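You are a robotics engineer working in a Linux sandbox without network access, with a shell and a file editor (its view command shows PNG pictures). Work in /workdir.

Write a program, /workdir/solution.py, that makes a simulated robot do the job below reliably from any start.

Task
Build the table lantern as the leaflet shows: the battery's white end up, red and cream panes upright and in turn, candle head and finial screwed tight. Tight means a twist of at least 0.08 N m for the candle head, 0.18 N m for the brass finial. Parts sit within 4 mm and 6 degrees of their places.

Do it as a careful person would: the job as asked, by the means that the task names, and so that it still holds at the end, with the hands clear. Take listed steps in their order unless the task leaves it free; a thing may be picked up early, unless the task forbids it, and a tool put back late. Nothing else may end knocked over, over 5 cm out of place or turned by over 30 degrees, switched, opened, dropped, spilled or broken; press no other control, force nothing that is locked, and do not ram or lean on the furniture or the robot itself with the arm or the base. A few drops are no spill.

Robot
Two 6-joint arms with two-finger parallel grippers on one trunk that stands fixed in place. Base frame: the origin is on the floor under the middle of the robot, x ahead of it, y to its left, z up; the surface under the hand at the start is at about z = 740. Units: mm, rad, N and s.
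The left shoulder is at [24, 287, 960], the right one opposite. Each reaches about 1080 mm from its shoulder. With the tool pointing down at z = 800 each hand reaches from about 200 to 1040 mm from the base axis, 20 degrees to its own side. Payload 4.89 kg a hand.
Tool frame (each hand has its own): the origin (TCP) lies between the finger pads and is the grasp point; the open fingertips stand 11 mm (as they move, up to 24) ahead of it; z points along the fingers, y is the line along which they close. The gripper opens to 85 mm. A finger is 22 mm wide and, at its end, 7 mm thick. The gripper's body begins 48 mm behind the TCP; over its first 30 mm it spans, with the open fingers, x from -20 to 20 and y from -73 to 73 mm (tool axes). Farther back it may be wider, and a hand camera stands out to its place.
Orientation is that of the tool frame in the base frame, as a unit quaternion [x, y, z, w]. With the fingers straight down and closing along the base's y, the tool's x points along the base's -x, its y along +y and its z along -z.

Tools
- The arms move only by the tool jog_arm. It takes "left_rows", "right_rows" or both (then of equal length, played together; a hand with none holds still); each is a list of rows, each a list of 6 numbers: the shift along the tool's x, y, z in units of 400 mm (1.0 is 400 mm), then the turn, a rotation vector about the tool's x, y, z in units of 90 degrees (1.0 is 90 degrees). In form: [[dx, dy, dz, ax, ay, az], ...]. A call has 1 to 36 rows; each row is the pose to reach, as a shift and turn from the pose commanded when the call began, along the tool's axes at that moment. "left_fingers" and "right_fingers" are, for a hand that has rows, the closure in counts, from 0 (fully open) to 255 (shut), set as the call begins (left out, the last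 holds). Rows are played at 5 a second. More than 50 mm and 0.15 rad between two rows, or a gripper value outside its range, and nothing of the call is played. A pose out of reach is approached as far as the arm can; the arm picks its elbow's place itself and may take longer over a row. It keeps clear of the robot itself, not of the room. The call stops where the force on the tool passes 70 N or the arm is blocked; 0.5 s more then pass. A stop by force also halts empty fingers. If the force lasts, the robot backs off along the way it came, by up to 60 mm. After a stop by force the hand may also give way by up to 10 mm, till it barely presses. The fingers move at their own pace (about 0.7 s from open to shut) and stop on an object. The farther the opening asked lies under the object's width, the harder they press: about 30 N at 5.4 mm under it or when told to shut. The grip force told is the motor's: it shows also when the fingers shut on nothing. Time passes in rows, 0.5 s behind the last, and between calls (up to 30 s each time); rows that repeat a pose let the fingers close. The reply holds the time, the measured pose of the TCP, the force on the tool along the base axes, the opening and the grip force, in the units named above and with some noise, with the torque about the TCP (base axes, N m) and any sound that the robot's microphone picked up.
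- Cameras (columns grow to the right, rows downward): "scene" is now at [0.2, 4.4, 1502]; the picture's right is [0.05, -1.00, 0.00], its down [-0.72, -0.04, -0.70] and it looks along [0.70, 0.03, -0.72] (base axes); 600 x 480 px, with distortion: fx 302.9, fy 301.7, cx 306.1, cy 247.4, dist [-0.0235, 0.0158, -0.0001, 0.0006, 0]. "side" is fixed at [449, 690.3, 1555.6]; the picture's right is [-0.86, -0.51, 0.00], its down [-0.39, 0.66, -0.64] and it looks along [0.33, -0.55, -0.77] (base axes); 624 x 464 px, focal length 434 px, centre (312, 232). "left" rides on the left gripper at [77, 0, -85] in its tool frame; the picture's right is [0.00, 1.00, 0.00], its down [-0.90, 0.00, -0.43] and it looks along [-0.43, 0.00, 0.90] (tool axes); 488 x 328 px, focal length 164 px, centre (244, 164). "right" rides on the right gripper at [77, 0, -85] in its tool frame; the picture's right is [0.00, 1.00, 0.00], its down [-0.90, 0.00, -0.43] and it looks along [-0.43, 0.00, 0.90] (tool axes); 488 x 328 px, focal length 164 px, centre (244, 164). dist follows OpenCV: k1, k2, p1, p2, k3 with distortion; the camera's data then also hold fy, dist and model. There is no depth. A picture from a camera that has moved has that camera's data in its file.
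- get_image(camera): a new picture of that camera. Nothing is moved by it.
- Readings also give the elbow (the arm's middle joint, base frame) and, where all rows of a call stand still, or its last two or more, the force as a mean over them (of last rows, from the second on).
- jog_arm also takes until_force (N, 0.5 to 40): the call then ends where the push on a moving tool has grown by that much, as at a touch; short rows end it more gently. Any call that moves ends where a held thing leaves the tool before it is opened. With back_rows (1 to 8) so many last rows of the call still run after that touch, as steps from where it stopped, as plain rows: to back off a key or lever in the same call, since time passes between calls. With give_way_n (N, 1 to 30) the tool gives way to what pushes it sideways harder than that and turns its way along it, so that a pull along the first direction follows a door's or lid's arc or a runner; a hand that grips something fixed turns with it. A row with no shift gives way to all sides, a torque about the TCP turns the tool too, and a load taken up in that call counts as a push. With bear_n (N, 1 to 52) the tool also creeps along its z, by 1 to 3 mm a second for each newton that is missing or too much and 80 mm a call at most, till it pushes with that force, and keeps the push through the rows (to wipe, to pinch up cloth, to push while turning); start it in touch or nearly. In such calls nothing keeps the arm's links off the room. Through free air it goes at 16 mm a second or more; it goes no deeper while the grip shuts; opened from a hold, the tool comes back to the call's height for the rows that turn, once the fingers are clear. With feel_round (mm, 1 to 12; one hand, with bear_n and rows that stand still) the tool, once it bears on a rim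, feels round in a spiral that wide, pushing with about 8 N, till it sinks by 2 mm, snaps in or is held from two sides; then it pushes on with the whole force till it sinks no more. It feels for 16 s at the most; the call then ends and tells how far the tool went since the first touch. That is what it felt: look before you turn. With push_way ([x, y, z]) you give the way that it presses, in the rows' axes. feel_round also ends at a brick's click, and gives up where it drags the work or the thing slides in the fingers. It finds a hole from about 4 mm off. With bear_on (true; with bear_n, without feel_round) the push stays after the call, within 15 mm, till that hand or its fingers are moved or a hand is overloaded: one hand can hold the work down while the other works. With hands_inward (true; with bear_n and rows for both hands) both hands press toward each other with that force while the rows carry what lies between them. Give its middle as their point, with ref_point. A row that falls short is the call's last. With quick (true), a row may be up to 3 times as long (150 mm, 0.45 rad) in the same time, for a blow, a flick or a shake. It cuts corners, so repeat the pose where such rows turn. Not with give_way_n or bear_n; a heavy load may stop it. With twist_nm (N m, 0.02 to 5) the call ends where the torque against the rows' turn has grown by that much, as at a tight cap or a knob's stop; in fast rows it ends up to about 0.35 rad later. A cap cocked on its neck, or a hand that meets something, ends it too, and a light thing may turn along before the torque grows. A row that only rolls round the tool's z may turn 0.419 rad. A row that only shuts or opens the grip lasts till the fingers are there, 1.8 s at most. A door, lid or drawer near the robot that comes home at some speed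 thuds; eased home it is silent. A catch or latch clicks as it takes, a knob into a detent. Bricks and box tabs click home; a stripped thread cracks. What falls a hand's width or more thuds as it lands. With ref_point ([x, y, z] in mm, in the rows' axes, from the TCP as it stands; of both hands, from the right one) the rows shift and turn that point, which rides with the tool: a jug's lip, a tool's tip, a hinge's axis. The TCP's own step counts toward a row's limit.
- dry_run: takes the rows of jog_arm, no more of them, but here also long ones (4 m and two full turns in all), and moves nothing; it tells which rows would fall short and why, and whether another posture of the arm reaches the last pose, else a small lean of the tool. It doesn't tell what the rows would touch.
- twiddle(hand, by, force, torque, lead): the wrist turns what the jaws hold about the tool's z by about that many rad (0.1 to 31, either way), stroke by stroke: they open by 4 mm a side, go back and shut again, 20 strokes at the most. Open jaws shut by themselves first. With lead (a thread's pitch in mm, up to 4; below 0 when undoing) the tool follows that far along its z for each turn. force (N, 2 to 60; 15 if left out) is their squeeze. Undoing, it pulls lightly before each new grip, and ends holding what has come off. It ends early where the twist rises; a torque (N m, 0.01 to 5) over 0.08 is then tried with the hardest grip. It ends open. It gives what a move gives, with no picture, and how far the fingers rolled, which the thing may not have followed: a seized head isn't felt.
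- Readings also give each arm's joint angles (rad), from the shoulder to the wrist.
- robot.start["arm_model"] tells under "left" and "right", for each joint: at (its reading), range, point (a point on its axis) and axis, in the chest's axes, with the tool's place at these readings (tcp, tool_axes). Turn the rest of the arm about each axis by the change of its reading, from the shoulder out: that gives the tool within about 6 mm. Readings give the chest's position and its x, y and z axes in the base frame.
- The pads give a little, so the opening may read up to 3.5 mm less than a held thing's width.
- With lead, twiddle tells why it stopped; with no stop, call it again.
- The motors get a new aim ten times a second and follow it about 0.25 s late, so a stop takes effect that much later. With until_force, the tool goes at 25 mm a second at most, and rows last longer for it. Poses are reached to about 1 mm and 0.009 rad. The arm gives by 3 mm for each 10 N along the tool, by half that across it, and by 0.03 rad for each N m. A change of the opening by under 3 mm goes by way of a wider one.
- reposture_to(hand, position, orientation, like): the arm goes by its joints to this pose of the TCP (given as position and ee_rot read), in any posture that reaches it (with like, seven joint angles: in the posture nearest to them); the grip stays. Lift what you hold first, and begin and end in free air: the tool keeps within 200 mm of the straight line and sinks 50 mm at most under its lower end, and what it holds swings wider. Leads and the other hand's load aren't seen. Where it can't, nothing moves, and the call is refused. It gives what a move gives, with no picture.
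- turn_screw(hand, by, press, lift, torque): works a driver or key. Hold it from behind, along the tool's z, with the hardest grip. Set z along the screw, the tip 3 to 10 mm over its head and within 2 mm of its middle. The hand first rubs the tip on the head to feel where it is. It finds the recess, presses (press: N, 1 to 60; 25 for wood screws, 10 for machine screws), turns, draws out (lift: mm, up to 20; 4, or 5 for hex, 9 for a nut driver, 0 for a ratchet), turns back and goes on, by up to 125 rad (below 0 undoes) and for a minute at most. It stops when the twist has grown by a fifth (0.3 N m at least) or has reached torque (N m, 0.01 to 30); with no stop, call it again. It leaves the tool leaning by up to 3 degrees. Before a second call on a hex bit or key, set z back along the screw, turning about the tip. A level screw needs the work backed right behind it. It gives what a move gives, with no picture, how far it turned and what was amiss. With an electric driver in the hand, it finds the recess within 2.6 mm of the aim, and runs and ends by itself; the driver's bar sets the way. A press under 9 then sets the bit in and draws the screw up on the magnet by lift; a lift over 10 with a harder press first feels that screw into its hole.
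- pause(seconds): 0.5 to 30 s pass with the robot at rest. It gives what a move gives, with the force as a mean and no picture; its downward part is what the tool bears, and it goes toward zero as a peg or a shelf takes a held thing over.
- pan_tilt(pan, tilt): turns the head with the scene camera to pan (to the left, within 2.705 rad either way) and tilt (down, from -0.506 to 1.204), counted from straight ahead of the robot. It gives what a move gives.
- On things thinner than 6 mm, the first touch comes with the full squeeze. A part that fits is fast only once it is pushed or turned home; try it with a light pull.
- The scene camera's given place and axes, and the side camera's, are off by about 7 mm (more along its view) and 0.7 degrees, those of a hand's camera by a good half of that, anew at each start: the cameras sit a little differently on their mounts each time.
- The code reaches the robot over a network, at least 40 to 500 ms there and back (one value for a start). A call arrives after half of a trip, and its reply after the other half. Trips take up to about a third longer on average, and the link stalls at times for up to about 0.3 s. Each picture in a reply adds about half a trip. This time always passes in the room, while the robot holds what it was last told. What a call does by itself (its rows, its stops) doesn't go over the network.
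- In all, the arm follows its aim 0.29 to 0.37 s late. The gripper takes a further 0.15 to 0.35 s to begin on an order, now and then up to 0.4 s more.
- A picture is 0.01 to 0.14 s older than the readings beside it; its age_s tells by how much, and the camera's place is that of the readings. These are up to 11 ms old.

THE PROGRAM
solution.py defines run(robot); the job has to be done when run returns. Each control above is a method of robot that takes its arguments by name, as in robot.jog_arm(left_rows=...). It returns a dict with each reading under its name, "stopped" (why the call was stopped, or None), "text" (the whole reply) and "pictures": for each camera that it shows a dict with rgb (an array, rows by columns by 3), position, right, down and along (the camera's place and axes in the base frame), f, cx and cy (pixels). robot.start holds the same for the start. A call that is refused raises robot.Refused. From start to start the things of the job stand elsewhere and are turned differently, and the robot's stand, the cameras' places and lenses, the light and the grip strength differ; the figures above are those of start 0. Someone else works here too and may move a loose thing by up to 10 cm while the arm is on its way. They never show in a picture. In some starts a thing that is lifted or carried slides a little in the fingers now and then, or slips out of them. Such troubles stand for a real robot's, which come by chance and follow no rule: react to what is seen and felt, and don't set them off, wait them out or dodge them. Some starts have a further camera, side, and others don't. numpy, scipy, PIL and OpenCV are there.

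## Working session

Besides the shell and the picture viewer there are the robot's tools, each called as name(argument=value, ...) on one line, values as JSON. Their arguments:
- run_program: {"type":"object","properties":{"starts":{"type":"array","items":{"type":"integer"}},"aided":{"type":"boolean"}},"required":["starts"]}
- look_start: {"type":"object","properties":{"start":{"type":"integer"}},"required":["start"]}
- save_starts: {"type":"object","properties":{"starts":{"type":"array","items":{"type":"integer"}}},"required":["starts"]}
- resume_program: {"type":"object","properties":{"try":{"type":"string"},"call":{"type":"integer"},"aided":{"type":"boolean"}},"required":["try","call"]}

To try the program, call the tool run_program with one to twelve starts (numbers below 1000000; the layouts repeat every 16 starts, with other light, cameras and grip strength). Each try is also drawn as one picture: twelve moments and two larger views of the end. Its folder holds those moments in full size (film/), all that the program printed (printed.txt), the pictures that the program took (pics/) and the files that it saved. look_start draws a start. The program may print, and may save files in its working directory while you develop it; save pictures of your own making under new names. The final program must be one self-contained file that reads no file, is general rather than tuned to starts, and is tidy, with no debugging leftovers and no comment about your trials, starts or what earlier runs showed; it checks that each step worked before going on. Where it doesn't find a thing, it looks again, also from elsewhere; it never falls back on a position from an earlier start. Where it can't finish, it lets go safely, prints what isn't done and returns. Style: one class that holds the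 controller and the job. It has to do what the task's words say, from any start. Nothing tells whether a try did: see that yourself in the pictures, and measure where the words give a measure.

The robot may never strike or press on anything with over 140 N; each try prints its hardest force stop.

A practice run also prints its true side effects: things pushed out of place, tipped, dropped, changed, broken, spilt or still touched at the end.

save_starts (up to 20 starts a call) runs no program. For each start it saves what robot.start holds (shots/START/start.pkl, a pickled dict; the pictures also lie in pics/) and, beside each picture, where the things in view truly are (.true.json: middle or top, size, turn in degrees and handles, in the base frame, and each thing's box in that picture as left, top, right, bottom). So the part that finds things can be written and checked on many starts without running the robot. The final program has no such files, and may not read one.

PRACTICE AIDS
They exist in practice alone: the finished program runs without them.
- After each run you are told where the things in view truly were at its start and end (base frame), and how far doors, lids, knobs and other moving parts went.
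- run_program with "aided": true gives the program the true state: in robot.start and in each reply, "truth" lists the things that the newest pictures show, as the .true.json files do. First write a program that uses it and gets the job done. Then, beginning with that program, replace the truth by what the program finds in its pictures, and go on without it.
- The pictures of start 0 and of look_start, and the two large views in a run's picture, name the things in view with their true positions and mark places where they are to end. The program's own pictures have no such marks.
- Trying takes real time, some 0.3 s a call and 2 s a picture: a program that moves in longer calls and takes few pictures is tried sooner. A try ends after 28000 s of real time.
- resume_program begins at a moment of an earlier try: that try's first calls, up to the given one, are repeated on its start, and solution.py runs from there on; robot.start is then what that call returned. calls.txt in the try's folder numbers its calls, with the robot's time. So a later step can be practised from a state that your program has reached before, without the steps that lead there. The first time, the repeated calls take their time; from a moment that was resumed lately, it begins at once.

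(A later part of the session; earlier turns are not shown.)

run_program(starts=[19,20,21,22,23,24,25,26], aided=true)

```text
start 19: the program ran to its end; ended at 1848 s after 673 calls; force stops 0; side effects: none; picture: runs/022_start19/film.png
truly, at the start (base frame, mm): lantern base middle [776.0, 104.0, 772.0], turned 90.0 degrees; lantern post middle [791.0, 394.0, 817.0], turned 178.0 degrees; red lantern pane middle [774.0, -61.0, 808.0], turned 1.0 degrees; lantern post middle [788.0, 324.0, 817.0], turned 178.0 degrees; cream lantern pane middle [776.0, -166.0, 808.0], turned 1.0 degrees; lantern post middle [785.0, 254.0, 817.0], turned 178.0 degrees; red lantern pane middle [774.0, -96.0, 808.0], turned 1.0 degrees; lantern post middle [845.0, 392.0, 817.0], turned 178.0 degrees; cream lantern pane middle [776.0, -201.0, 808.0], turned 1.0 degrees; lantern post middle [842.0, 322.0, 817.0], turned 178.0 degrees; red lantern pane middle [775.0, -131.0, 808.0], turned 1.0 degrees; lantern post middle [839.0, 252.0, 817.0], turned 178.0 degrees; cream lantern pane middle [777.0, -236.0, 808.0], turned 1.0 degrees; blue battery middle [845.0, 522.0, 764.0], turned 139.0 degrees; frosted chimney middle [607.0, 1.0, 790.0], turned 162.0 degrees; lantern crown middle [644.0, 329.0, 779.0], turned -98.0 degrees
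truly, at the end (base frame, mm): lantern base middle [671.0, 50.0, 772.0], turned 93.0 degrees; lantern post middle [668.0, 119.0, 821.0], turned 92.0 degrees; red lantern pane middle [733.0, 53.0, 829.0], turned -88.0 degrees; lantern post middle [730.0, 88.0, 821.0], turned 32.0 degrees; cream lantern pane middle [700.0, 105.0, 828.0], turned -28.0 degrees; lantern post middle [734.0, 18.0, 821.0], turned -28.0 degrees; red lantern pane middle [638.0, 102.0, 828.0], turned 32.0 degrees; lantern post middle [675.0, -20.0, 821.0], turned -88.0 degrees; cream lantern pane middle [610.0, 47.0, 829.0], turned 92.0 degrees; lantern post middle [613.0, 12.0, 821.0], turned -148.0 degrees; red lantern pane middle [643.0, -5.0, 829.0], turned -27.0 degrees; lantern post middle [609.0, 81.0, 821.0], turned 152.0 degrees; cream lantern pane middle [705.0, -2.0, 828.0], turned 32.0 degrees; blue battery middle [672.0, 51.0, 797.0], turned 97.0 degrees; frosted chimney middle [671.0, 51.0, 816.0], turned 164.0 degrees; lantern crown middle [672.0, 50.0, 921.0], turned -150.0 degrees
the roof has moved; trying again
DONE 673 cpu 326

start 20: the program ran to its end; ended at 471 s after 167 calls; force stops 0; side effects: none; picture: runs/022_start20/film.png
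truly, at the start (base frame, mm): lantern base middle [807.0, 262.0, 772.0], turned -90.0 degrees; lantern post middle [798.0, 574.0, 817.0], turned -175.0 degrees; red lantern pane middle [869.0, 67.0, 808.0], turned -5.0 degrees; lantern post middle [805.0, 505.0, 817.0], turned -175.0 degrees; cream lantern pane middle [859.0, -37.0, 808.0], turned -5.0 degrees; lantern post middle [811.0, 435.0, 817.0], turned -175.0 degrees; red lantern pane middle [866.0, 32.0, 808.0], turned -5.0 degrees; lantern post middle [852.0, 579.0, 817.0], turned -175.0 degrees; cream lantern pane middle [856.0, -72.0, 808.0], turned -5.0 degrees; lantern post middle [858.0, 510.0, 817.0], turned -175.0 degrees; red lantern pane middle [862.0, -2.0, 808.0], turned -5.0 degrees; lantern post middle [865.0, 440.0, 817.0], turned -175.0 degrees; cream lantern pane middle [852.0, -107.0, 808.0], turned -5.0 degrees; blue battery middle [913.0, 692.0, 764.0], turned 148.0 degrees; frosted chimney middle [591.0, 203.0, 790.0], turned 166.0 degrees; lantern crown middle [651.0, 502.0, 779.0], turned -96.0 degrees
truly, at the end (base frame, mm): lantern base middle [655.0, 75.0, 772.0], turned -80.0 degrees; lantern post middle [798.0, 574.0, 817.0], turned -175.0 degrees; red lantern pane middle [869.0, 67.0, 808.0], turned -5.0 degrees; lantern post middle [805.0, 505.0, 817.0], turned -175.0 degrees; cream lantern pane middle [859.0, -37.0, 808.0], turned -5.0 degrees; lantern post middle [811.0, 435.0, 817.0], turned -175.0 degrees; red lantern pane middle [866.0, 32.0, 808.0], turned -5.0 degrees; lantern post middle [852.0, 579.0, 817.0], turned -175.0 degrees; cream lantern pane middle [856.0, -72.0, 808.0], turned -5.0 degrees; lantern post middle [858.0, 510.0, 817.0], turned -175.0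 degrees; red lantern pane middle [862.0, -2.0, 808.0], turned -5.0 degrees; lantern post middle [865.0, 440.0, 817.0], turned -175.0 degrees; cream lantern pane middle [852.0, -107.0, 808.0], turned -5.0 degrees; blue battery middle [741.0, 321.0, 747.0], turned 122.0 degrees; frosted chimney middle [591.0, 203.0, 790.0], turned 166.0 degrees; lantern crown middle [651.0, 502.0, 779.0], turned -96.0 degrees
the battery slipped out of the fingers; trying again
FAILED 167 KeyError: 'dropped'

start 21: the program ran to its end; ended at 609 s after 216 calls; force stops 0; side effects: none; picture: runs/022_start21/film.png
truly, at the start (base frame, mm): lantern base middle [782.0, 278.0, 772.0], turned -91.0 degrees; lantern post middle [847.0, 612.0, 817.0], turned -176.0 degrees; red lantern pane middle [855.0, 52.0, 808.0], turned 3.0 degrees; lantern post middle [852.0, 542.0, 817.0], turned -176.0 degrees; cream lantern pane middle [860.0, -53.0, 808.0], turned 3.0 degrees; lantern post middle [856.0, 473.0, 817.0], turned -176.0 degrees; red lantern pane middle [857.0, 17.0, 808.0], turned 3.0 degrees; lantern post middle [901.0, 616.0, 817.0], turned -176.0 degrees; cream lantern pane middle [862.0, -88.0, 808.0], turned 3.0 degrees; lantern post middle [906.0, 546.0, 817.0], turned -176.0 degrees; red lantern pane middle [859.0, -18.0, 808.0], turned 3.0 degrees; lantern post middle [910.0, 476.0, 817.0], turned -176.0 degrees; cream lantern pane middle [864.0, -123.0, 808.0], turned 3.0 degrees; blue battery middle [577.0, 452.0, 764.0], turned 58.0 degrees; frosted chimney middle [586.0, 341.0, 790.0], turned 43.0 degrees; lantern crown middle [701.0, 504.0, 779.0], turned -86.0 degrees
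truly, at the end (base frame, mm): lantern base middle [639.0, 111.0, 772.0], turned -93.0 degrees; lantern post middle [847.0, 612.0, 817.0], turned -176.0 degrees; red lantern pane middle [855.0, 52.0, 808.0], turned 3.0 degrees; lantern post middle [852.0, 542.0, 817.0], turned -176.0 degrees; cream lantern pane middle [860.0, -53.0, 808.0], turned 3.0 degrees; lantern post middle [856.0, 473.0, 817.0], turned -176.0 degrees; red lantern pane middle [857.0, 17.0, 808.0], turned 3.0 degrees; lantern post middle [901.0, 616.0, 817.0], turned -176.0 degrees; cream lantern pane middle [862.0, -88.0, 808.0], turned 3.0 degrees; lantern post middle [906.0, 546.0, 817.0], turned -176.0 degrees; red lantern pane middle [859.0, -18.0, 808.0], turned 3.0 degrees; lantern post middle [910.0, 476.0, 817.0], turned -176.0 degrees; cream lantern pane middle [864.0, -123.0, 808.0], turned 3.0 degrees; blue battery middle [639.0, 112.0, 797.0], turned 11.0 degrees; frosted chimney middle [570.0, 255.0, 767.0], turned -9.0 degrees; lantern crown middle [701.0, 504.0, 779.0], turned -86.0 degrees
the chimney slipped out of the fingers; trying again
FAILED 216 KeyError: 'dropped'

start 22: the program ran to its end; ended at 1628 s after 645 calls; force stops 0; side effects: none; picture: runs/022_start22/film.png
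truly, at the start (base frame, mm): lantern base middle [829.0, 259.0, 772.0], turned -102.0 degrees; lantern post middle [818.0, 562.0, 817.0], turned 175.0 degrees; red lantern pane middle [828.0, 103.0, 808.0], turned 21.0 degrees; lantern post middle [813.0, 493.0, 817.0], turned 175.0 degrees; cream lantern pane middle [866.0, 5.0, 808.0], turned 21.0 degrees; lantern post middle [807.0, 423.0, 817.0], turned 175.0 degrees; red lantern pane middle [841.0, 71.0, 808.0], turned 21.0 degrees; lantern post middle [872.0, 558.0, 817.0], turned 175.0 degrees; cream lantern pane middle [878.0, -27.0, 808.0], turned 21.0 degrees; lantern post middle [867.0, 488.0, 817.0], turned 175.0 degrees; red lantern pane middle [853.0, 38.0, 808.0], turned 21.0 degrees; lantern post middle [861.0, 419.0, 817.0], turned 175.0 degrees; cream lantern pane middle [891.0, -60.0, 808.0], turned 21.0 degrees; blue battery middle [865.0, 646.0, 764.0], turned 111.0 degrees; frosted chimney middle [653.0, 135.0, 790.0], turned -112.0 degrees; lantern crown middle [627.0, 489.0, 779.0], turned -89.0 degrees
truly, at the end (base frame, mm): lantern base middle [674.0, -4.0, 772.0], turned -154.0 degrees; lantern post middle [679.0, 66.0, 821.0], turned 85.0 degrees; red lantern pane middle [736.0, -8.0, 828.0], turned -93.0 degrees; lantern post middle [737.0, 27.0, 821.0], turned 25.0 degrees; cream lantern pane middle [708.0, 48.0, 828.0], turned -34.0 degrees; lantern post middle [732.0, -43.0, 821.0], turned -34.0 degrees; red lantern pane middle [647.0, 52.0, 829.0], turned 26.0 degrees; lantern post middle [670.0, -74.0, 821.0], turned -94.0 degrees; cream lantern pane middle [612.0, 1.0, 828.0], turned 87.0 degrees; lantern post middle [612.0, -35.0, 821.0], turned -154.0 degrees; red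 lantern pane middle [640.0, -56.0, 829.0], turned -34.0 degrees; lantern post middle [616.0, 35.0, 821.0], turned 146.0 degrees; cream lantern pane middle [702.0, -60.0, 829.0], turned 26.0 degrees; blue battery middle [675.0, -4.0, 797.0], turned 137.0 degrees; frosted chimney middle [674.0, -4.0, 816.0], turned -117.0 degrees; lantern crown middle [674.0, -4.0, 921.0], turned -156.0 degrees
DONE 645 cpu 312

start 23: the program ran to its end; ended at 2166 s after 765 calls; force stops 0; side effects: none; picture: runs/022_start23/film.png
truly, at the start (base frame, mm): lantern base middle [803.0, 101.0, 772.0], turned -90.0 degrees; lantern post middle [797.0, 391.0, 817.0], turned -171.0 degrees; red lantern pane middle [845.0, -106.0, 808.0], turned -2.0 degrees; lantern post middle [809.0, 322.0, 817.0], turned -171.0 degrees; cream lantern pane middle [841.0, -211.0, 808.0], turned -2.0 degrees; lantern post middle [820.0, 253.0, 817.0], turned -171.0 degrees; red lantern pane middle [844.0, -141.0, 808.0], turned -2.0 degrees; lantern post middle [851.0, 400.0, 817.0], turned -171.0 degrees; cream lantern pane middle [840.0, -246.0, 808.0], turned -2.0 degrees; lantern post middle [862.0, 331.0, 817.0], turned -171.0 degrees; red lantern pane middle [843.0, -176.0, 808.0], turned -2.0 degrees; lantern post middle [874.0, 262.0, 817.0], turned -171.0 degrees; cream lantern pane middle [839.0, -281.0, 808.0], turned -2.0 degrees; blue battery middle [762.0, 592.0, 764.0], turned -9.0 degrees; frosted chimney middle [642.0, 105.0, 790.0], turned -32.0 degrees; lantern crown middle [633.0, 340.0, 779.0], turned -90.0 degrees
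truly, at the end (base frame, mm): lantern base middle [707.0, 70.0, 772.0], turned -70.0 degrees; lantern post middle [684.0, 136.0, 821.0], turned 109.0 degrees; red lantern pane middle [766.0, 91.0, 829.0], turned -71.0 degrees; lantern post middle [752.0, 124.0, 821.0], turned 49.0 degrees; cream lantern pane middle [718.0, 132.0, 829.0], turned -11.0 degrees; lantern post middle [776.0, 58.0, 821.0], turned -10.0 degrees; red lantern pane middle [660.0, 111.0, 828.0], turned 49.0 degrees; lantern post middle [732.0, 4.0, 821.0], turned -70.0 degrees; cream lantern pane middle [649.0, 49.0, 828.0], turned -71.0 degrees; lantern post middle [662.0, 16.0, 821.0], turned -131.0 degrees; red lantern pane middle [696.0, 9.0, 828.0], turned -11.0 degrees; lantern post middle [639.0, 83.0, 821.0], turned 169.0 degrees; cream lantern pane middle [755.0, 30.0, 828.0], turned 49.0 degrees; blue battery middle [707.0, 71.0, 797.0], turned -50.0 degrees; frosted chimney middle [708.0, 71.0, 816.0], turned -14.0 degrees; lantern crown middle [708.0, 70.0, 921.0], turned -131.0 degrees
the pane does not go into its place; trying again
DONE 765 cpu 349

start 24: the program ran to its end; ended at 724 s after 255 calls; force stops 0; side effects: none; picture: runs/022_start24/film.png
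truly, at the start (base frame, mm): lantern base middle [754.0, 200.0, 772.0], turned -91.0 degrees; lantern post middle [827.0, 516.0, 817.0], turned -174.0 degrees; red lantern pane middle [788.0, 45.0, 808.0], turned 2.0 degrees; lantern post middle [834.0, 446.0, 817.0], turned -174.0 degrees; cream lantern pane middle [792.0, -60.0, 808.0], turned 2.0 degrees; lantern post middle [841.0, 377.0, 817.0], turned -174.0 degrees; red lantern pane middle [789.0, 10.0, 808.0], turned 2.0 degrees; lantern post middle [881.0, 521.0, 817.0], turned -174.0 degrees; cream lantern pane middle [793.0, -95.0, 808.0], turned 2.0 degrees; lantern post middle [888.0, 452.0, 817.0], turned -174.0 degrees; red lantern pane middle [790.0, -25.0, 808.0], turned 2.0 degrees; lantern post middle [895.0, 382.0, 817.0], turned -174.0 degrees; cream lantern pane middle [794.0, -130.0, 808.0], turned 2.0 degrees; blue battery middle [1021.0, 486.0, 764.0], turned 55.0 degrees; frosted chimney middle [637.0, 50.0, 790.0], turned -101.0 degrees; lantern crown middle [695.0, 436.0, 779.0], turned -89.0 degrees
truly, at the end (base frame, mm): lantern base middle [638.0, 96.0, 772.0], turned -82.0 degrees; lantern post middle [827.0, 516.0, 817.0], turned -174.0 degrees; red lantern pane middle [788.0, 45.0, 808.0], turned 2.0 degrees; lantern post middle [834.0, 446.0, 817.0], turned -174.0 degrees; cream lantern pane middle [792.0, -60.0, 808.0], turned 2.0 degrees; lantern post middle [785.0, 255.0, 811.0], turned -109.0 degrees; red lantern pane middle [789.0, 10.0, 808.0], turned 2.0 degrees; lantern post middle [881.0, 521.0, 817.0], turned -174.0 degrees; cream lantern pane middle [793.0, -95.0, 808.0], turned 2.0 degrees; lantern post middle [888.0, 452.0, 817.0], turned -174.0 degrees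; red lantern pane middle [790.0, -25.0, 808.0], turned 2.0 degrees; lantern post middle [895.0, 382.0, 817.0], turned -174.0 degrees; cream lantern pane middle [794.0, -130.0, 808.0], turned 2.0 degrees; blue battery middle [638.0, 97.0, 797.0], turned 58.0 degrees; frosted chimney middle [639.0, 96.0, 816.0], turned -94.0 degrees; lantern crown middle [695.0, 436.0, 779.0], turned -89.0 degrees
the post slipped out of the fingers; trying again
FAILED 255 KeyError: 'dropped'

start 25: the program ran to its end; ended at 883 s after 324 calls; force stops 0; side effects: none; picture: runs/022_start25/film.png
truly, at the start (base frame, mm): lantern base middle [810.0, 191.0, 772.0], turned -62.0 degrees; lantern post middle [846.0, 522.0, 817.0], turned 173.0 degrees; red lantern pane middle [868.0, 6.0, 808.0], turned 2.0 degrees; lantern post middle [838.0, 452.0, 817.0], turned 173.0 degrees; cream lantern pane middle [871.0, -99.0, 808.0], turned 2.0 degrees; lantern post middle [830.0, 383.0, 817.0], turned 173.0 degrees; red lantern pane middle [869.0, -29.0, 808.0], turned 2.0 degrees; lantern post middle [900.0, 516.0, 817.0], turned 173.0 degrees; cream lantern pane middle [872.0, -134.0, 808.0], turned 2.0 degrees; lantern post middle [892.0, 446.0, 817.0], turned 173.0 degrees; red lantern pane middle [870.0, -64.0, 808.0], turned 2.0 degrees; lantern post middle [884.0, 377.0, 817.0], turned 173.0 degrees; cream lantern pane middle [873.0, -169.0, 808.0], turned 2.0 degrees; blue battery middle [758.0, 464.0, 764.0], turned 142.0 degrees; frosted chimney middle [596.0, 217.0, 790.0], turned 108.0 degrees; lantern crown middle [639.0, 454.0, 779.0], turned 84.0 degrees
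truly, at the end (base frame, mm): lantern base middle [654.0, -34.0, 772.0], turned -88.0 degrees; lantern post middle [652.0, 36.0, 821.0], turned 92.0 degrees; red lantern pane middle [868.0, 6.0, 808.0], turned 2.0 degrees; lantern post middle [714.0, 2.0, 821.0], turned 32.0 degrees; cream lantern pane middle [871.0, -99.0, 808.0], turned 2.0 degrees; lantern post middle [716.0, -67.0, 821.0], turned -29.0 degrees; red lantern pane middle [869.0, -29.0, 808.0], turned 2.0 degrees; lantern post middle [900.0, 516.0, 817.0], turned 173.0 degrees; cream lantern pane middle [872.0, -134.0, 808.0], turned 2.0 degrees; lantern post middle [739.0, 201.0, 811.0], turned -169.0 degrees; red lantern pane middle [870.0, -64.0, 808.0], turned 2.0 degrees; lantern post middle [592.0, 0.0, 821.0], turned 152.0 degrees; cream lantern pane middle [873.0, -169.0, 808.0], turned 2.0 degrees; blue battery middle [654.0, -34.0, 797.0], turned 101.0 degrees; frosted chimney middle [654.0, -33.0, 816.0], turned 80.0 degrees; lantern crown middle [639.0, 454.0, 779.0], turned 84.0 degrees
the post slipped out of the fingers; trying again
FAILED 324 KeyError: 'dropped'

start 26: the program ran to its end; ended at 1138 s after 501 calls; force stops 0; side effects: none; picture: runs/022_start26/film.png
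truly, at the start (base frame, mm): lantern base middle [766.0, 60.0, 772.0], turned 172.0 degrees; lantern post middle [744.0, 357.0, 817.0], turned -171.0 degrees; red lantern pane middle [802.0, -96.0, 808.0], turned 2.0 degrees; lantern post middle [755.0, 288.0, 817.0], turned -171.0 degrees; cream lantern pane middle [805.0, -201.0, 808.0], turned 2.0 degrees; lantern post middle [765.0, 219.0, 817.0], turned -171.0 degrees; red lantern pane middle [803.0, -131.0, 808.0], turned 2.0 degrees; lantern post middle [797.0, 365.0, 817.0], turned -171.0 degrees; cream lantern pane middle [806.0, -236.0, 808.0], turned 2.0 degrees; lantern post middle [808.0, 296.0, 817.0], turned -171.0 degrees; red lantern pane middle [804.0, -166.0, 808.0], turned 2.0 degrees; lantern post middle [819.0, 227.0, 817.0], turned -171.0 degrees; cream lantern pane middle [807.0, -271.0, 808.0], turned 2.0 degrees; blue battery middle [780.0, 495.0, 764.0], turned 7.0 degrees; frosted chimney middle [557.0, -65.0, 790.0], turned -109.0 degrees; lantern crown middle [593.0, 301.0, 779.0], turned -11.0 degrees
truly, at the end (base frame, mm): lantern base middle [690.0, 30.0, 772.0], turned 152.0 degrees; lantern post middle [688.0, 101.0, 821.0], turned 91.0 degrees; red lantern pane middle [753.0, 33.0, 828.0], turned 92.0 degrees; lantern post middle [750.0, 67.0, 821.0], turned 32.0 degrees; cream lantern pane middle [720.0, 85.0, 828.0], turned -28.0 degrees; lantern post middle [752.0, -3.0, 821.0], turned -30.0 degrees; red lantern pane middle [658.0, 85.0, 828.0], turned 31.0 degrees; lantern post middle [692.0, -40.0, 821.0], turned -89.0 degrees; cream lantern pane middle [627.0, 30.0, 828.0], turned 92.0 degrees; lantern post middle [630.0, -7.0, 821.0], turned -149.0 degrees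; red lantern pane middle [661.0, -26.0, 828.0], turned -28.0 degrees; lantern post middle [628.0, 64.0, 821.0], turned 152.0 degrees; cream lantern pane middle [722.0, -23.0, 828.0], turned 32.0 degrees; blue battery middle [689.0, 31.0, 797.0], turned -37.0 degrees; frosted chimney middle [689.0, 30.0, 816.0], turned -107.0 degrees; lantern crown middle [592.0, 305.0, 779.0], turned -9.0 degrees
the crown slipped out of the fingers; trying again
FAILED 501 KeyError: 'dropped'
```

```bash
cd /workdir; ls; wc -l src/*.py; cat build.py; cat full.py; cat src/dev.py
```

```text
build.py
c1.py
cal0.py
cal1.py
crop.py
dv.py
full.py
lens0.pkl
lg.py
lib0.py
lib1.py
m1.py
m2.py
m3.py
m4.py
mont.py
mount0_left.npy
mount0_right.npy
pics
runs
s1.py
s2.py
s3.py
s4.py
s5.py
s5a.py
shots
show.py
solution.py
src
src_v1
start0
sv.py
sx.py
t1.py
t10.py
t11.py
t12.py
t13.py
t2.py
t3.py
t4.py
t5.py
t6.py
t7.py
t8.py
t9.py
truth.py
v
vis0.py
  364 src/a_geometry.py
  311 src/b_vision.py
  749 src/c_controller.py
   75 src/dev.py
 1499 total
import sys,pickle
# usage: build.py script.py [run mark]
src=''.join(open(f'src/{n}.py').read() for n in ('a_geometry','b_vision','c_controller'))
if sys.argv[1]=='final':
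    import re
    open('solution.py','w').write(src+open('src/run.py').read()); sys.exit()
state=None
if len(sys.argv)>2:
    call,state=pickle.load(open(f'runs/{sys.argv[2]}/log.pkl','rb'))['marks'][sys.argv[3]]; print('resume at call',call)
open('solution.py','w').write(src+open('src/dev.py').read()+f'\n\nSTATE = {state!r}\n\n\n'+open(sys.argv[1]).read())
def script(b):
    if not STATE:
        b.prepare()
    b.build()


import pickle, base64, zlib, traceback, time
np.set_printoptions(suppress=True, linewidth=200, precision=2)


LOG = open('log.txt', 'w', buffering=1)
_print = print


def print(*words, file=None):
    _print(*words, file=LOG)
    if file is None:
        _print(*words)


def P(p):
    return f"({p[0,3]:.1f},{p[1,3]:.1f},{p[2,3]:.1f} y{yaw_of(p):.1f} l{lean_of(p):.1f})"


class Dev(LanternBuilder):
    def __init__(self, robot):
        self.calls = 0; self.shots = []; self.marks = {}
        LanternBuilder.__init__(self, robot)

    def note(self, *words):
        print(f"[{self.calls}]", *[(f"{P(w.pose)} s{w.support:.2f} n{w.seen:.0f}" if isinstance(w, Record) else w) for w in words], file=LOG)

    def call(self, control, **arguments):
        self.calls += 1
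        reply = LanternBuilder.call(self, control, **arguments)
        extra = [l for l in reply['text'].split('\n') if l.strip() and not l.startswith(('left_', 'right_', 'time_s', 'chest', 'head pan', 'left joints', 'right joints', 'truth'))]
        if reply.get('stopped') or control != 'jog_arm' or any('sound' in l.lower() or 'heard' in l.lower() for l in extra):
            self.note('    <', control, ' | '.join(extra).replace('the force on the tool changed by as much as was asked; the commanded pose now lies on the row\'s line, as far along as the tool got', 'touch')[:400])
        return reply

    def look(self, hand):
        self.calls += 1
        reply = self.robot.get_image(camera=hand)
        view = make_view(reply["pictures"][hand], self.lenses[hand], self.opening(hand))
        if self.held and self.held.hand == hand:
            self.set_pose(self.held.part, view.tool @ self.held.pose)
        self.shots.append(dict(truth=reply.get('truth'), call=self.calls, hand=hand, told=view.told, f=view.f, centre=view.centre, opening=self.opening(hand),
                               error=self.lenses[hand].error.copy(), white=self.lenses[hand].white,
                               held=self.held and (self.name(self.held.part), self.held.hand, self.held.pose.copy()),
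                               parts={n: (p.kind, p.pose.copy(), p.frame and self.name(p.frame)) for n, p in self.parts.items()}))
        return view

    def name(self, part):
        return next(n for n, p in self.parts.items() if p is part)

    def mark(self, tag):
        state = {k: v for k, v in vars(self).items() if k not in ('robot', 'readings', 'shots', 'marks', 'overview')}
        self.marks[tag] = (self.calls, base64.b64encode(zlib.compress(pickle.dumps(state))).decode())
        self.note('MARK', tag, 't', self.readings['time_s'])

    def restore(self, blob):
        vars(self).update(pickle.loads(zlib.decompress(base64.b64decode(blob))))
        self.overview = []
        self.aim = {hand: self.tool(hand) for hand in HANDS}

    def dump(self):
        pickle.dump(dict(shots=self.shots, marks=self.marks), open('log.pkl', 'wb'))


def run(robot):
    b = Dev(robot)
    if STATE:
        b.restore(STATE)
    try:
        script(b)
        print('DONE', b.calls, 'cpu', round(time.process_time()))
    except Exception:
        print(traceback.format_exc(), file=LOG); print('FAILED', b.calls, traceback.format_exc().strip().split('\n')[-1])
    b.dump()
```

```bash
cd /workdir; cat src/a_geometry.py
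```

```text
"""Builds the table lantern in the leaflet's order, by sight and by touch.

Every part has a small 3D model. Parts are found by their colours, measured by fitting the model's
edges to the hand cameras' pictures, and measured again in the fingers before they are set in.
Lengths are in mm, angles in degrees, and poses are 4x4 matrices in the robot's base frame.
"""
import functools
import itertools
from types import SimpleNamespace as Record

import cv2
import numpy as np
from scipy import ndimage
from scipy.spatial import ConvexHull
from scipy.spatial.transform import Rotation

TABLE = 740.0
HANDS = ("left", "right")


# ---------------------------------------------------------------- poses

def shift(x=0.0, y=0.0, z=0.0):
    pose = np.eye(4)
    pose[:3, 3] = x, y, z
    return pose


def twist(offset, rotvec):
    pose = shift(*offset)
    pose[:3, :3] = Rotation.from_rotvec(rotvec).as_matrix()
    return pose


def turn(axis, degrees):
    return twist((0, 0, 0), np.eye(3)["xyz".index(axis)] * np.radians(degrees))


def upright(x, y, z, yaw=0.0):
    return shift(x, y, z) @ turn("z", yaw)


def inverse(pose):
    return np.linalg.inv(pose)


def carry(pose, points):
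    return np.asarray(points, float) @ pose[:3, :3].T + pose[:3, 3]


def rotvec_of(pose):
    return Rotation.from_matrix(pose[:3, :3]).as_rotvec()


def yaw_of(pose):
    return np.degrees(np.arctan2(-pose[0, 1], pose[1, 1]))


def lean_of(pose):
    return np.degrees(np.arccos(np.clip(pose[2, 2], -1, 1)))


def wrap(degrees, period=360.0):
    return (degrees + period / 2) % period - period / 2


def unit(vectors):
    return vectors / np.maximum(np.linalg.norm(vectors, axis=-1, keepdims=True), 1e-9)


def ramp(values, low, high):
    return np.clip((values - low) / (high - low), 0, 1)


def nudged(pose, step, pivot):
    """The pose shifted by step[:3] and turned about a pivot by the rotation vector step[3:]."""
    return twist(pivot + step[:3], step[3:]) @ shift(*-pivot) @ pose


def downward(yaw=0.0, tilt=0.0):
    """Tool axes with the fingers down, tilted away from the side that the camera is on."""
    return turn("z", yaw) @ turn("y", 180 - tilt)


# ---------------------------------------------------------------- models

def ring(sides, radius, z):
    angles = np.arange(sides) * 2 * np.pi / sides
    return np.c_[radius * np.cos(angles), radius * np.sin(angles), np.full(sides, float(z))]


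def lathe(sides, *profile):
    """The rings of a convex solid round the z axis, from (radius, z) pairs."""
    return np.array([ring(sides, radius, z) for radius, z in profile])


def prism(outline, *heights):
    return np.array([[(x, y, z) for x, y in outline] for z in heights], float)


def box(length, width, bottom, top):
    x, y = length / 2, width / 2
    return prism([(x, y), (-x, y), (-x, -y), (x, -y)], bottom, top)


def mirrored(half):
    """An outline from its half on the side of positive y."""
    return list(half) + [(x, -y) for x, y in reversed(half) if y > 0]


def planes_of(points):
    return np.unique(ConvexHull(np.reshape(points, (-1, 3))).equations.round(4), axis=0)


def surface_points(solid, step):
    """Points all over a convex body's surface."""
    corners = solid.reshape(-1, 3)
    points = []
    for a, b, c in corners[ConvexHull(corners).simplices]:
        count = int(max(np.linalg.norm(b - a), np.linalg.norm(c - a), np.linalg.norm(c - b)) / step) + 1
        points += [a + (b - a) * i / count + (c - a) * j / count
                   for i in range(count + 1) for j in range(count + 1 - i)]
    points = np.array(points)
    return points[np.unique((points / step * 1.5).round(), axis=0, return_index=True)[1]]


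def edges_of(rings):
    """The edges of a solid as (start, end, normal of one face, normal of the other)."""
    along = np.roll(rings, -1, axis=1)
    faces = unit(np.cross(along[:-1] - rings[:-1], rings[1:] - rings[:-1]))
    caps = np.broadcast_to(unit(np.cross(rings[0], along[0]).sum(axis=0)), rings[:1].shape)
    stack = np.concatenate([-caps, faces, caps])
    rims = np.stack([rings, along, stack[:-1], stack[1:]], axis=2)
    rails = np.stack([rings[:-1], rings[1:], faces, np.roll(faces, 1, axis=1)], axis=2)
    return np.concatenate([rims.reshape(-1, 4, 3), rails.reshape(-1, 4, 3)])


def outline_edges(loop):
    up = np.broadcast_to([0.0, 0.0, 1.0], loop.shape)
    return np.stack([loop, np.roll(loop, -1, axis=0), up, up], axis=1)


def model(bodies=(), marks=(), fill=(), hollow=(), steps=(6, 6), period=0, colours=()):
    """A part's model.

    bodies are convex and show their edges, fill is convex and shows none, hollow bodies give
    edges alone, and marks are outlines on top faces. Level and upright edges are sampled at the
    two steps. The part looks the same after a turn by period (0: after any turn). Each entry of
    colours names a material, points that show it, and a weight (below 0: they don't show it).
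    """
    samples = []
    edges = [edges_of(body) for body in [*bodies, *hollow]] + [outline_edges(m) for m in marks]
    for start, end, one, other in np.concatenate(edges):
        count = max(1, int(np.linalg.norm(end - start) / steps[int(start[2] != end[2])]))
        samples += [(start + (end - start) * (k + 0.5) / count, unit(end - start), one, other)
                    for k in range(count)]
    points, tangents, one, other = np.array(samples).transpose(1, 0, 2)
    solids = [solid.reshape(-1, 3) for solid in [*bodies, *fill]]
    corners = np.concatenate(solids)
    return Record(points=points, tangents=tangents, one=one, other=other, period=period,
                  colours=list(colours), solids=solids, planes=[planes_of(s) for s in solids],
                  skin=np.concatenate([surface_points(solid, 12) for solid in solids]),
                  height=corners[:, 2].max(), radius=np.hypot(*corners[:, :2].T).max())


def carried_planes(shape, pose):
    back = inverse(pose)
    return [planes @ back for planes in shape.planes]


def assembly(frame, members):
    """One model of a frame and the parts in it, which are given as (model, pose in the frame)."""
    members = [(frame, np.eye(4)), *members]
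    whole = Record(**vars(frame))
    for field in ("points", "skin"):
        setattr(whole, field, np.concatenate([carry(pose, getattr(shape, field))
                                              for shape, pose in members]))
    for field in ("tangents", "one", "other"):
        setattr(whole, field, np.concatenate([getattr(shape, field) @ pose[:3, :3].T
                                              for shape, pose in members]))
    whole.planes = [planes for shape, pose in members for planes in carried_planes(shape, pose)]
    top = max((index for index, (shape, _) in enumerate(members) if shape.radius > 50), default=0)
    whole.colours = [(colour, carry(pose, probes), weight / (len(members) - 1 if index > top else 1))
                     for index, (shape, pose) in enumerate(members) if index >= top
                     for colour, probes, weight in shape.colours]
    whole.height = whole.skin[:, 2].max()
    return whole


def disc(radii, z, sides=6):
    return np.concatenate([ring(sides, radius, z) for radius in radii])


def post_model(side=14.45, thick=12.7, lip=3.6, slot=5.0, depth=5.8, height=142.2, **facts):
    """A post is the corner of a hexagonal wall, with a groove for a pane at either end."""
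    apex, along, inward = np.array([9.1, 0]), np.array([-0.5, 0.866]), np.array([-0.866, -0.5])
    end, outer, floor, back, inner, heel = (
        tuple(apex + along * (side - deep) + inward * across) for deep, across in
        ((0, 0), (0, lip), (depth, lip), (depth, lip + slot), (0, lip + slot), (0, thick)))
    wing = [tuple(apex), end, outer, floor]
    pieces = [wing, [(x, -y) for x, y in wing], mirrored([tuple(apex), floor, back]),
              mirrored([back, inner, heel])]
    outline = mirrored([tuple(apex), end, outer, floor, back, inner, heel])
    return model(fill=[prism(piece, 0, height) for piece in pieces],
                 hollow=[prism(outline, 0, height)], steps=(1.8, 12), period=360, **facts)


SOCKET = prism(mirrored([(81.0, 0), (73.3, 13.9), (60.6, 6.7)]), 24)[0]
POST_RACK = [upright(x, y, 6, 180) for x in (-27, 27) for y in (-70, 0, 70)]
PANE_RACK = [upright(0, y, 6) for y in (87.5, 52.5, 17.5, -17.5, -52.5, -87.5)]
POST_SEATS = [turn("z", 60 * k) @ shift(70.4, 0, 10) for k in range(6)]
PANE_SEATS = [turn("z", 30 + 60 * k) @ shift(63, 0, 26) @ turn("z", 90) for k in range(6)]
LEAFLET_LEAN = turn("y", 28)

MODELS = {
    "base": model(
        [lathe(6, (95, 2.7), (95, 24)), lathe(24, (12.5, 30), (12.5, 64.7))],
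        [carry(turn("z", 60 * k), SOCKET) for k in range(6)] + [ring(16, 7.9, 64.7)],
        [lathe(16, (21.5, 24), (21.5, 28), (19, 30))], period=60,
        colours=[("wood", disc((45, 86), 24), 1), ("brass", disc((16,), 30), 0.6),
                 ("wood", carry(turn("z", 30), disc((100,), 12)), -0.6)]),
    "crown": model(
        [lathe(6, (92, 0), (92, 18)), lathe(6, (13.5, 18), (13.5, 61))],
        fill=[lathe(8, (3.5, 61), (3.5, 78))], period=60,
        colours=[("wood", disc((18, 45, 65, 84), 18), 1), ("brass", disc((16,), 30), -1),
                 ("wood", carry(turn("z", 30), disc((98,), 10)), -0.6)]),
    "roof": model(
        [lathe(6, (102, 3.5), (102, 6)), lathe(6, (26.4, 33), (26.4, 46))], [ring(6, 14.6, 46)],
        [lathe(6, (90, 0), (99, 6), (60, 15)), lathe(6, (60, 15), (26, 33))], period=60,
        colours=[("green", carry(turn("z", 15), disc((50, 80), 12, 12)), 1),
                 ("green", carry(turn("z", 30), disc((104,), 0)), -0.6)]),
    "battery": model(
        [lathe(16, (7, 0), (7, 34)), lathe(16, (7, 34), (7, 48))], steps=(3, 4),
        colours=[("blue", np.array([(0, 0, 8), (0, 0, 16), (0, 0, 24)]), 1),
                 ("blue", disc((28,), 16), -1)]),
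    "candle head": model(
        [lathe(24, (17, 0), (17, 40))], fill=[lathe(8, (2, 40), (4.6, 49), (0.5, 64))],
        colours=[("white", disc((11,), 40), 1), ("white", disc((34,), 30, 10), -1),
                 ("paper", disc((34,), 30, 10), -1)]),
    "chimney": model(
        [lathe(24, (26.5, 0), (26.5, 99.5))], [ring(24, 23, 99.5)],
        colours=[("frost", np.concatenate([disc((14,), z) for z in (15, 50, 85)]), 1),
                 ("frost", disc((70,), 50, 10), -1)]),
    "finial": model(
        [lathe(24, (18, 0), (18, 3), (13, 7)), lathe(24, (13, 7), (13, 20), (5, 26))],
        fill=[lathe(8, (5, 26), (6.5, 29), (1, 35))],
        colours=[("brass", disc((0, 9), 12), 1), ("brass", disc((34,), 8, 10), -1),
                 ("wood", disc((34,), 8, 10), -1), ("pine", disc((34,), 8, 10), -0.5)]),
    "post": post_model(colours=[("wood", np.array([(0, 0, z) for z in range(35, 140, 20)]), 1)]),
    "pane": model(
        [box(60, 4, 0, 125)], steps=(1.3, 8), period=180,
        colours=[("yellow", np.array([(x, 0, 124) for x in (-20, 0, 20)]), 1),
                 ("red", np.array([(x, 0, z) for x in (-20, 20) for z in (40, 100)]), 0.5)]),
    "post rack": model(
        [box(98.5, 200.4, 0, 30.5)], [carry(seat, ring(16, 14.7, 24.5)) for seat in POST_RACK],
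        steps=(8, 12), period=180,
        colours=[("pine", box(80, 70, 30, 30)[0], 0.5), ("pine", box(86, 186, 30, 30)[0], 0.5)]),
    "pane rack": model(
        [box(79.6, 214.2, 0, 28.4)], [carry(seat, box(63, 5.6, 22.4, 22.4)[0]) for seat in PANE_RACK],
        steps=(8, 12), period=180,
        colours=[("pine", np.array([(x, y, 26) for x in (-35, 35)
                                    for y in range(-100, 101, 40)]), 1),
                 ("pine", box(60, 250, 10, 10)[0], -0.5)]),
    "leaflet": model(
        [carry(LEAFLET_LEAN, box(2, 420, 0, 300))], steps=(15, 15), period=360,
        colours=[("paper", carry(LEAFLET_LEAN, [(0, y, z) for y in range(-200, 201, 50)
                                                for z in (12, 95, 185, 285)]), 1),
                 ("paper", np.array([(-22, y, 0) for y in range(-200, 201, 50)]), -0.6),
                 ("paper", carry(LEAFLET_LEAN, [(0, y, z) for y in (-232, 232)
                                                for z in (10, 40, 70)]), -0.5)]),
}


# ---------------------------------------------------------------- arms and hands

SHOULDERS = {"left": np.array([60.0, 420.0, 960.0]), "right": np.array([60.0, -420.0, 960.0])}
PARKED = {"left": shift(430, 560, 1120) @ downward(), "right": shift(430, -560, 1120) @ downward()}
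CAMERA_MOUNT = shift(76.6, 0, -84.7) @ turn("y", -25.51) @ turn("z", 90)


def fingertips(opening):
    """How far the fingertips stand ahead of the tool's origin."""
    return np.sqrt(57.15 ** 2 - (opening / 2 - 5.6) ** 2) - 32.6


def hand_solids(opening):
    """Convex bodies that cover the gripper, in the tool's frame."""
    inner, tip = opening / 2, fingertips(opening)
    knuckle = -70 - 25 * (opening / 85) ** 2
    finger = [(11.5, [(inner, tip), (inner + 7, tip), (inner + 13, tip - 7), (inner + 13, tip - 38),
                      (inner, tip - 38)]),
              (14, [(inner, tip - 37), (inner + 14, tip - 37), (inner + 33, tip - 46),
                    (70, knuckle), (30, -95), (inner, tip - 50)]),
              (19.5, [(inner + 1, tip - 46), (inner + 12, tip - 42), (22, -90), (6, -85)])]
    solids = [np.array([(x, side * y, z) for x in (-half, half) for y, z in outline])
              for half, outline in finger for side in (-1, 1)]
    return solids + [box(40, 76, -100, -48), lathe(12, (39, -280), (39, -95)),
                     carry(shift(-45), box(26, 38, -124, -80)),
                     carry(shift(68), box(62, 32, -122, -80))]


def hidden(points, eye, planes, grow):
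    """Which points a convex body, grown by a margin, hides from the eye."""
    start = points @ planes[:, :3].T + planes[:, 3] - grow
    rate = (eye - points) @ planes[:, :3].T
    crossing = -start / np.where(np.abs(rate) < 1e-9, 1e-9, rate)
    enters = np.where(rate < 0, crossing, 0).max(axis=1)
    leaves = np.where(rate >= 0, crossing, 1).min(axis=1)
    return np.maximum(enters, 0) < np.minimum(leaves, 1)


@functools.lru_cache(maxsize=None)
def hand_skin(opening):
    """Points on the gripper, and the room that each of them stands for."""
    solids = hand_solids(opening)
    steps = [4] * 2 + [7] * 5 + [14] * (len(solids) - 7)
    skins = [surface_points(solid, step) for solid, step in zip(solids, steps)]
    return np.concatenate(skins), np.repeat(np.array(steps) / 2 - 2, [len(skin) for skin in skins])


def posture(hand, pose):
    """For a pose of the tool: the arm's spare reach, the last joint's roll, the wrist's joints."""
    side = 1 if hand == "left" else -1
    wrist = carry(pose, (0, 0, -242)) - SHOULDERS[hand]
    heading = np.arctan2(wrist[1], wrist[0]) + side * np.arcsin(min(134 / np.hypot(*wrist[:2]), 1))
    across = np.array([-np.sin(heading), np.cos(heading), 0.0])
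    link = unit(np.cross(pose[:3, 2], across))
    joints = np.array([wrist, wrist - 100 * link, wrist - 100 * link + side * 134 * across])
    return Record(spare=797 - np.linalg.norm(joints[2]), heading=np.degrees(heading),
                  roll=np.degrees(np.arctan2(-link @ pose[:3, 1], -link @ pose[:3, 0])),
                  joints=joints + SHOULDERS[hand])


def within_reach(hand, pose):
    """The pose, drawn in toward the shoulder as far as the arm needs."""
    inward = unit((SHOULDERS[hand] - pose[:3, 3]) * (1, 1, 0))
    for _ in range(3):
        pose = shift(*inward * max(0.0, 2 - posture(hand, pose).spare)) @ pose
    return pose


def straight_way(hand, start, goal, step):
    """Poses from start to goal, eased at both ends, turning the way that the wrist allows."""
    first, last = posture(hand, start), posture(hand, goal)
    spin = wrap(yaw_of(goal) - yaw_of(start))
    spin += 360 * round((last.roll + last.heading - first.roll - first.heading - spin) / 360)
    rest = rotvec_of(inverse(turn("z", spin) @ start) @ goal)
    offset = goal[:3, 3] - start[:3, 3]
    rows = max(np.linalg.norm(offset) / step, (np.radians(abs(spin)) + np.linalg.norm(rest)) / 0.14)
    count = int(rows) + (3 if rows > 1 else 1)
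    paces = np.minimum(np.minimum(np.arange(count), np.arange(count)[::-1]) + 1, 3)
    paces = paces if count > 4 else np.ones(count)
    return [nudged(start, np.r_[offset * t, 0, 0, np.radians(spin) * t], start[:3, 3])
            @ twist((0, 0, 0), rest * t) for t in np.cumsum(paces) / paces.sum()]


def clearance(points, room, solids):
    """The least distance from points, less the room round each, to convex solids."""
    if not solids:
        return np.inf
    planes = np.concatenate(solids)
    firsts = np.cumsum([0] + [len(solid) for solid in solids[:-1]])
    outside = np.maximum.reduceat(planes[:, :3] @ points.T + planes[:, 3:], firsts)
    return (outside - room).min()
```

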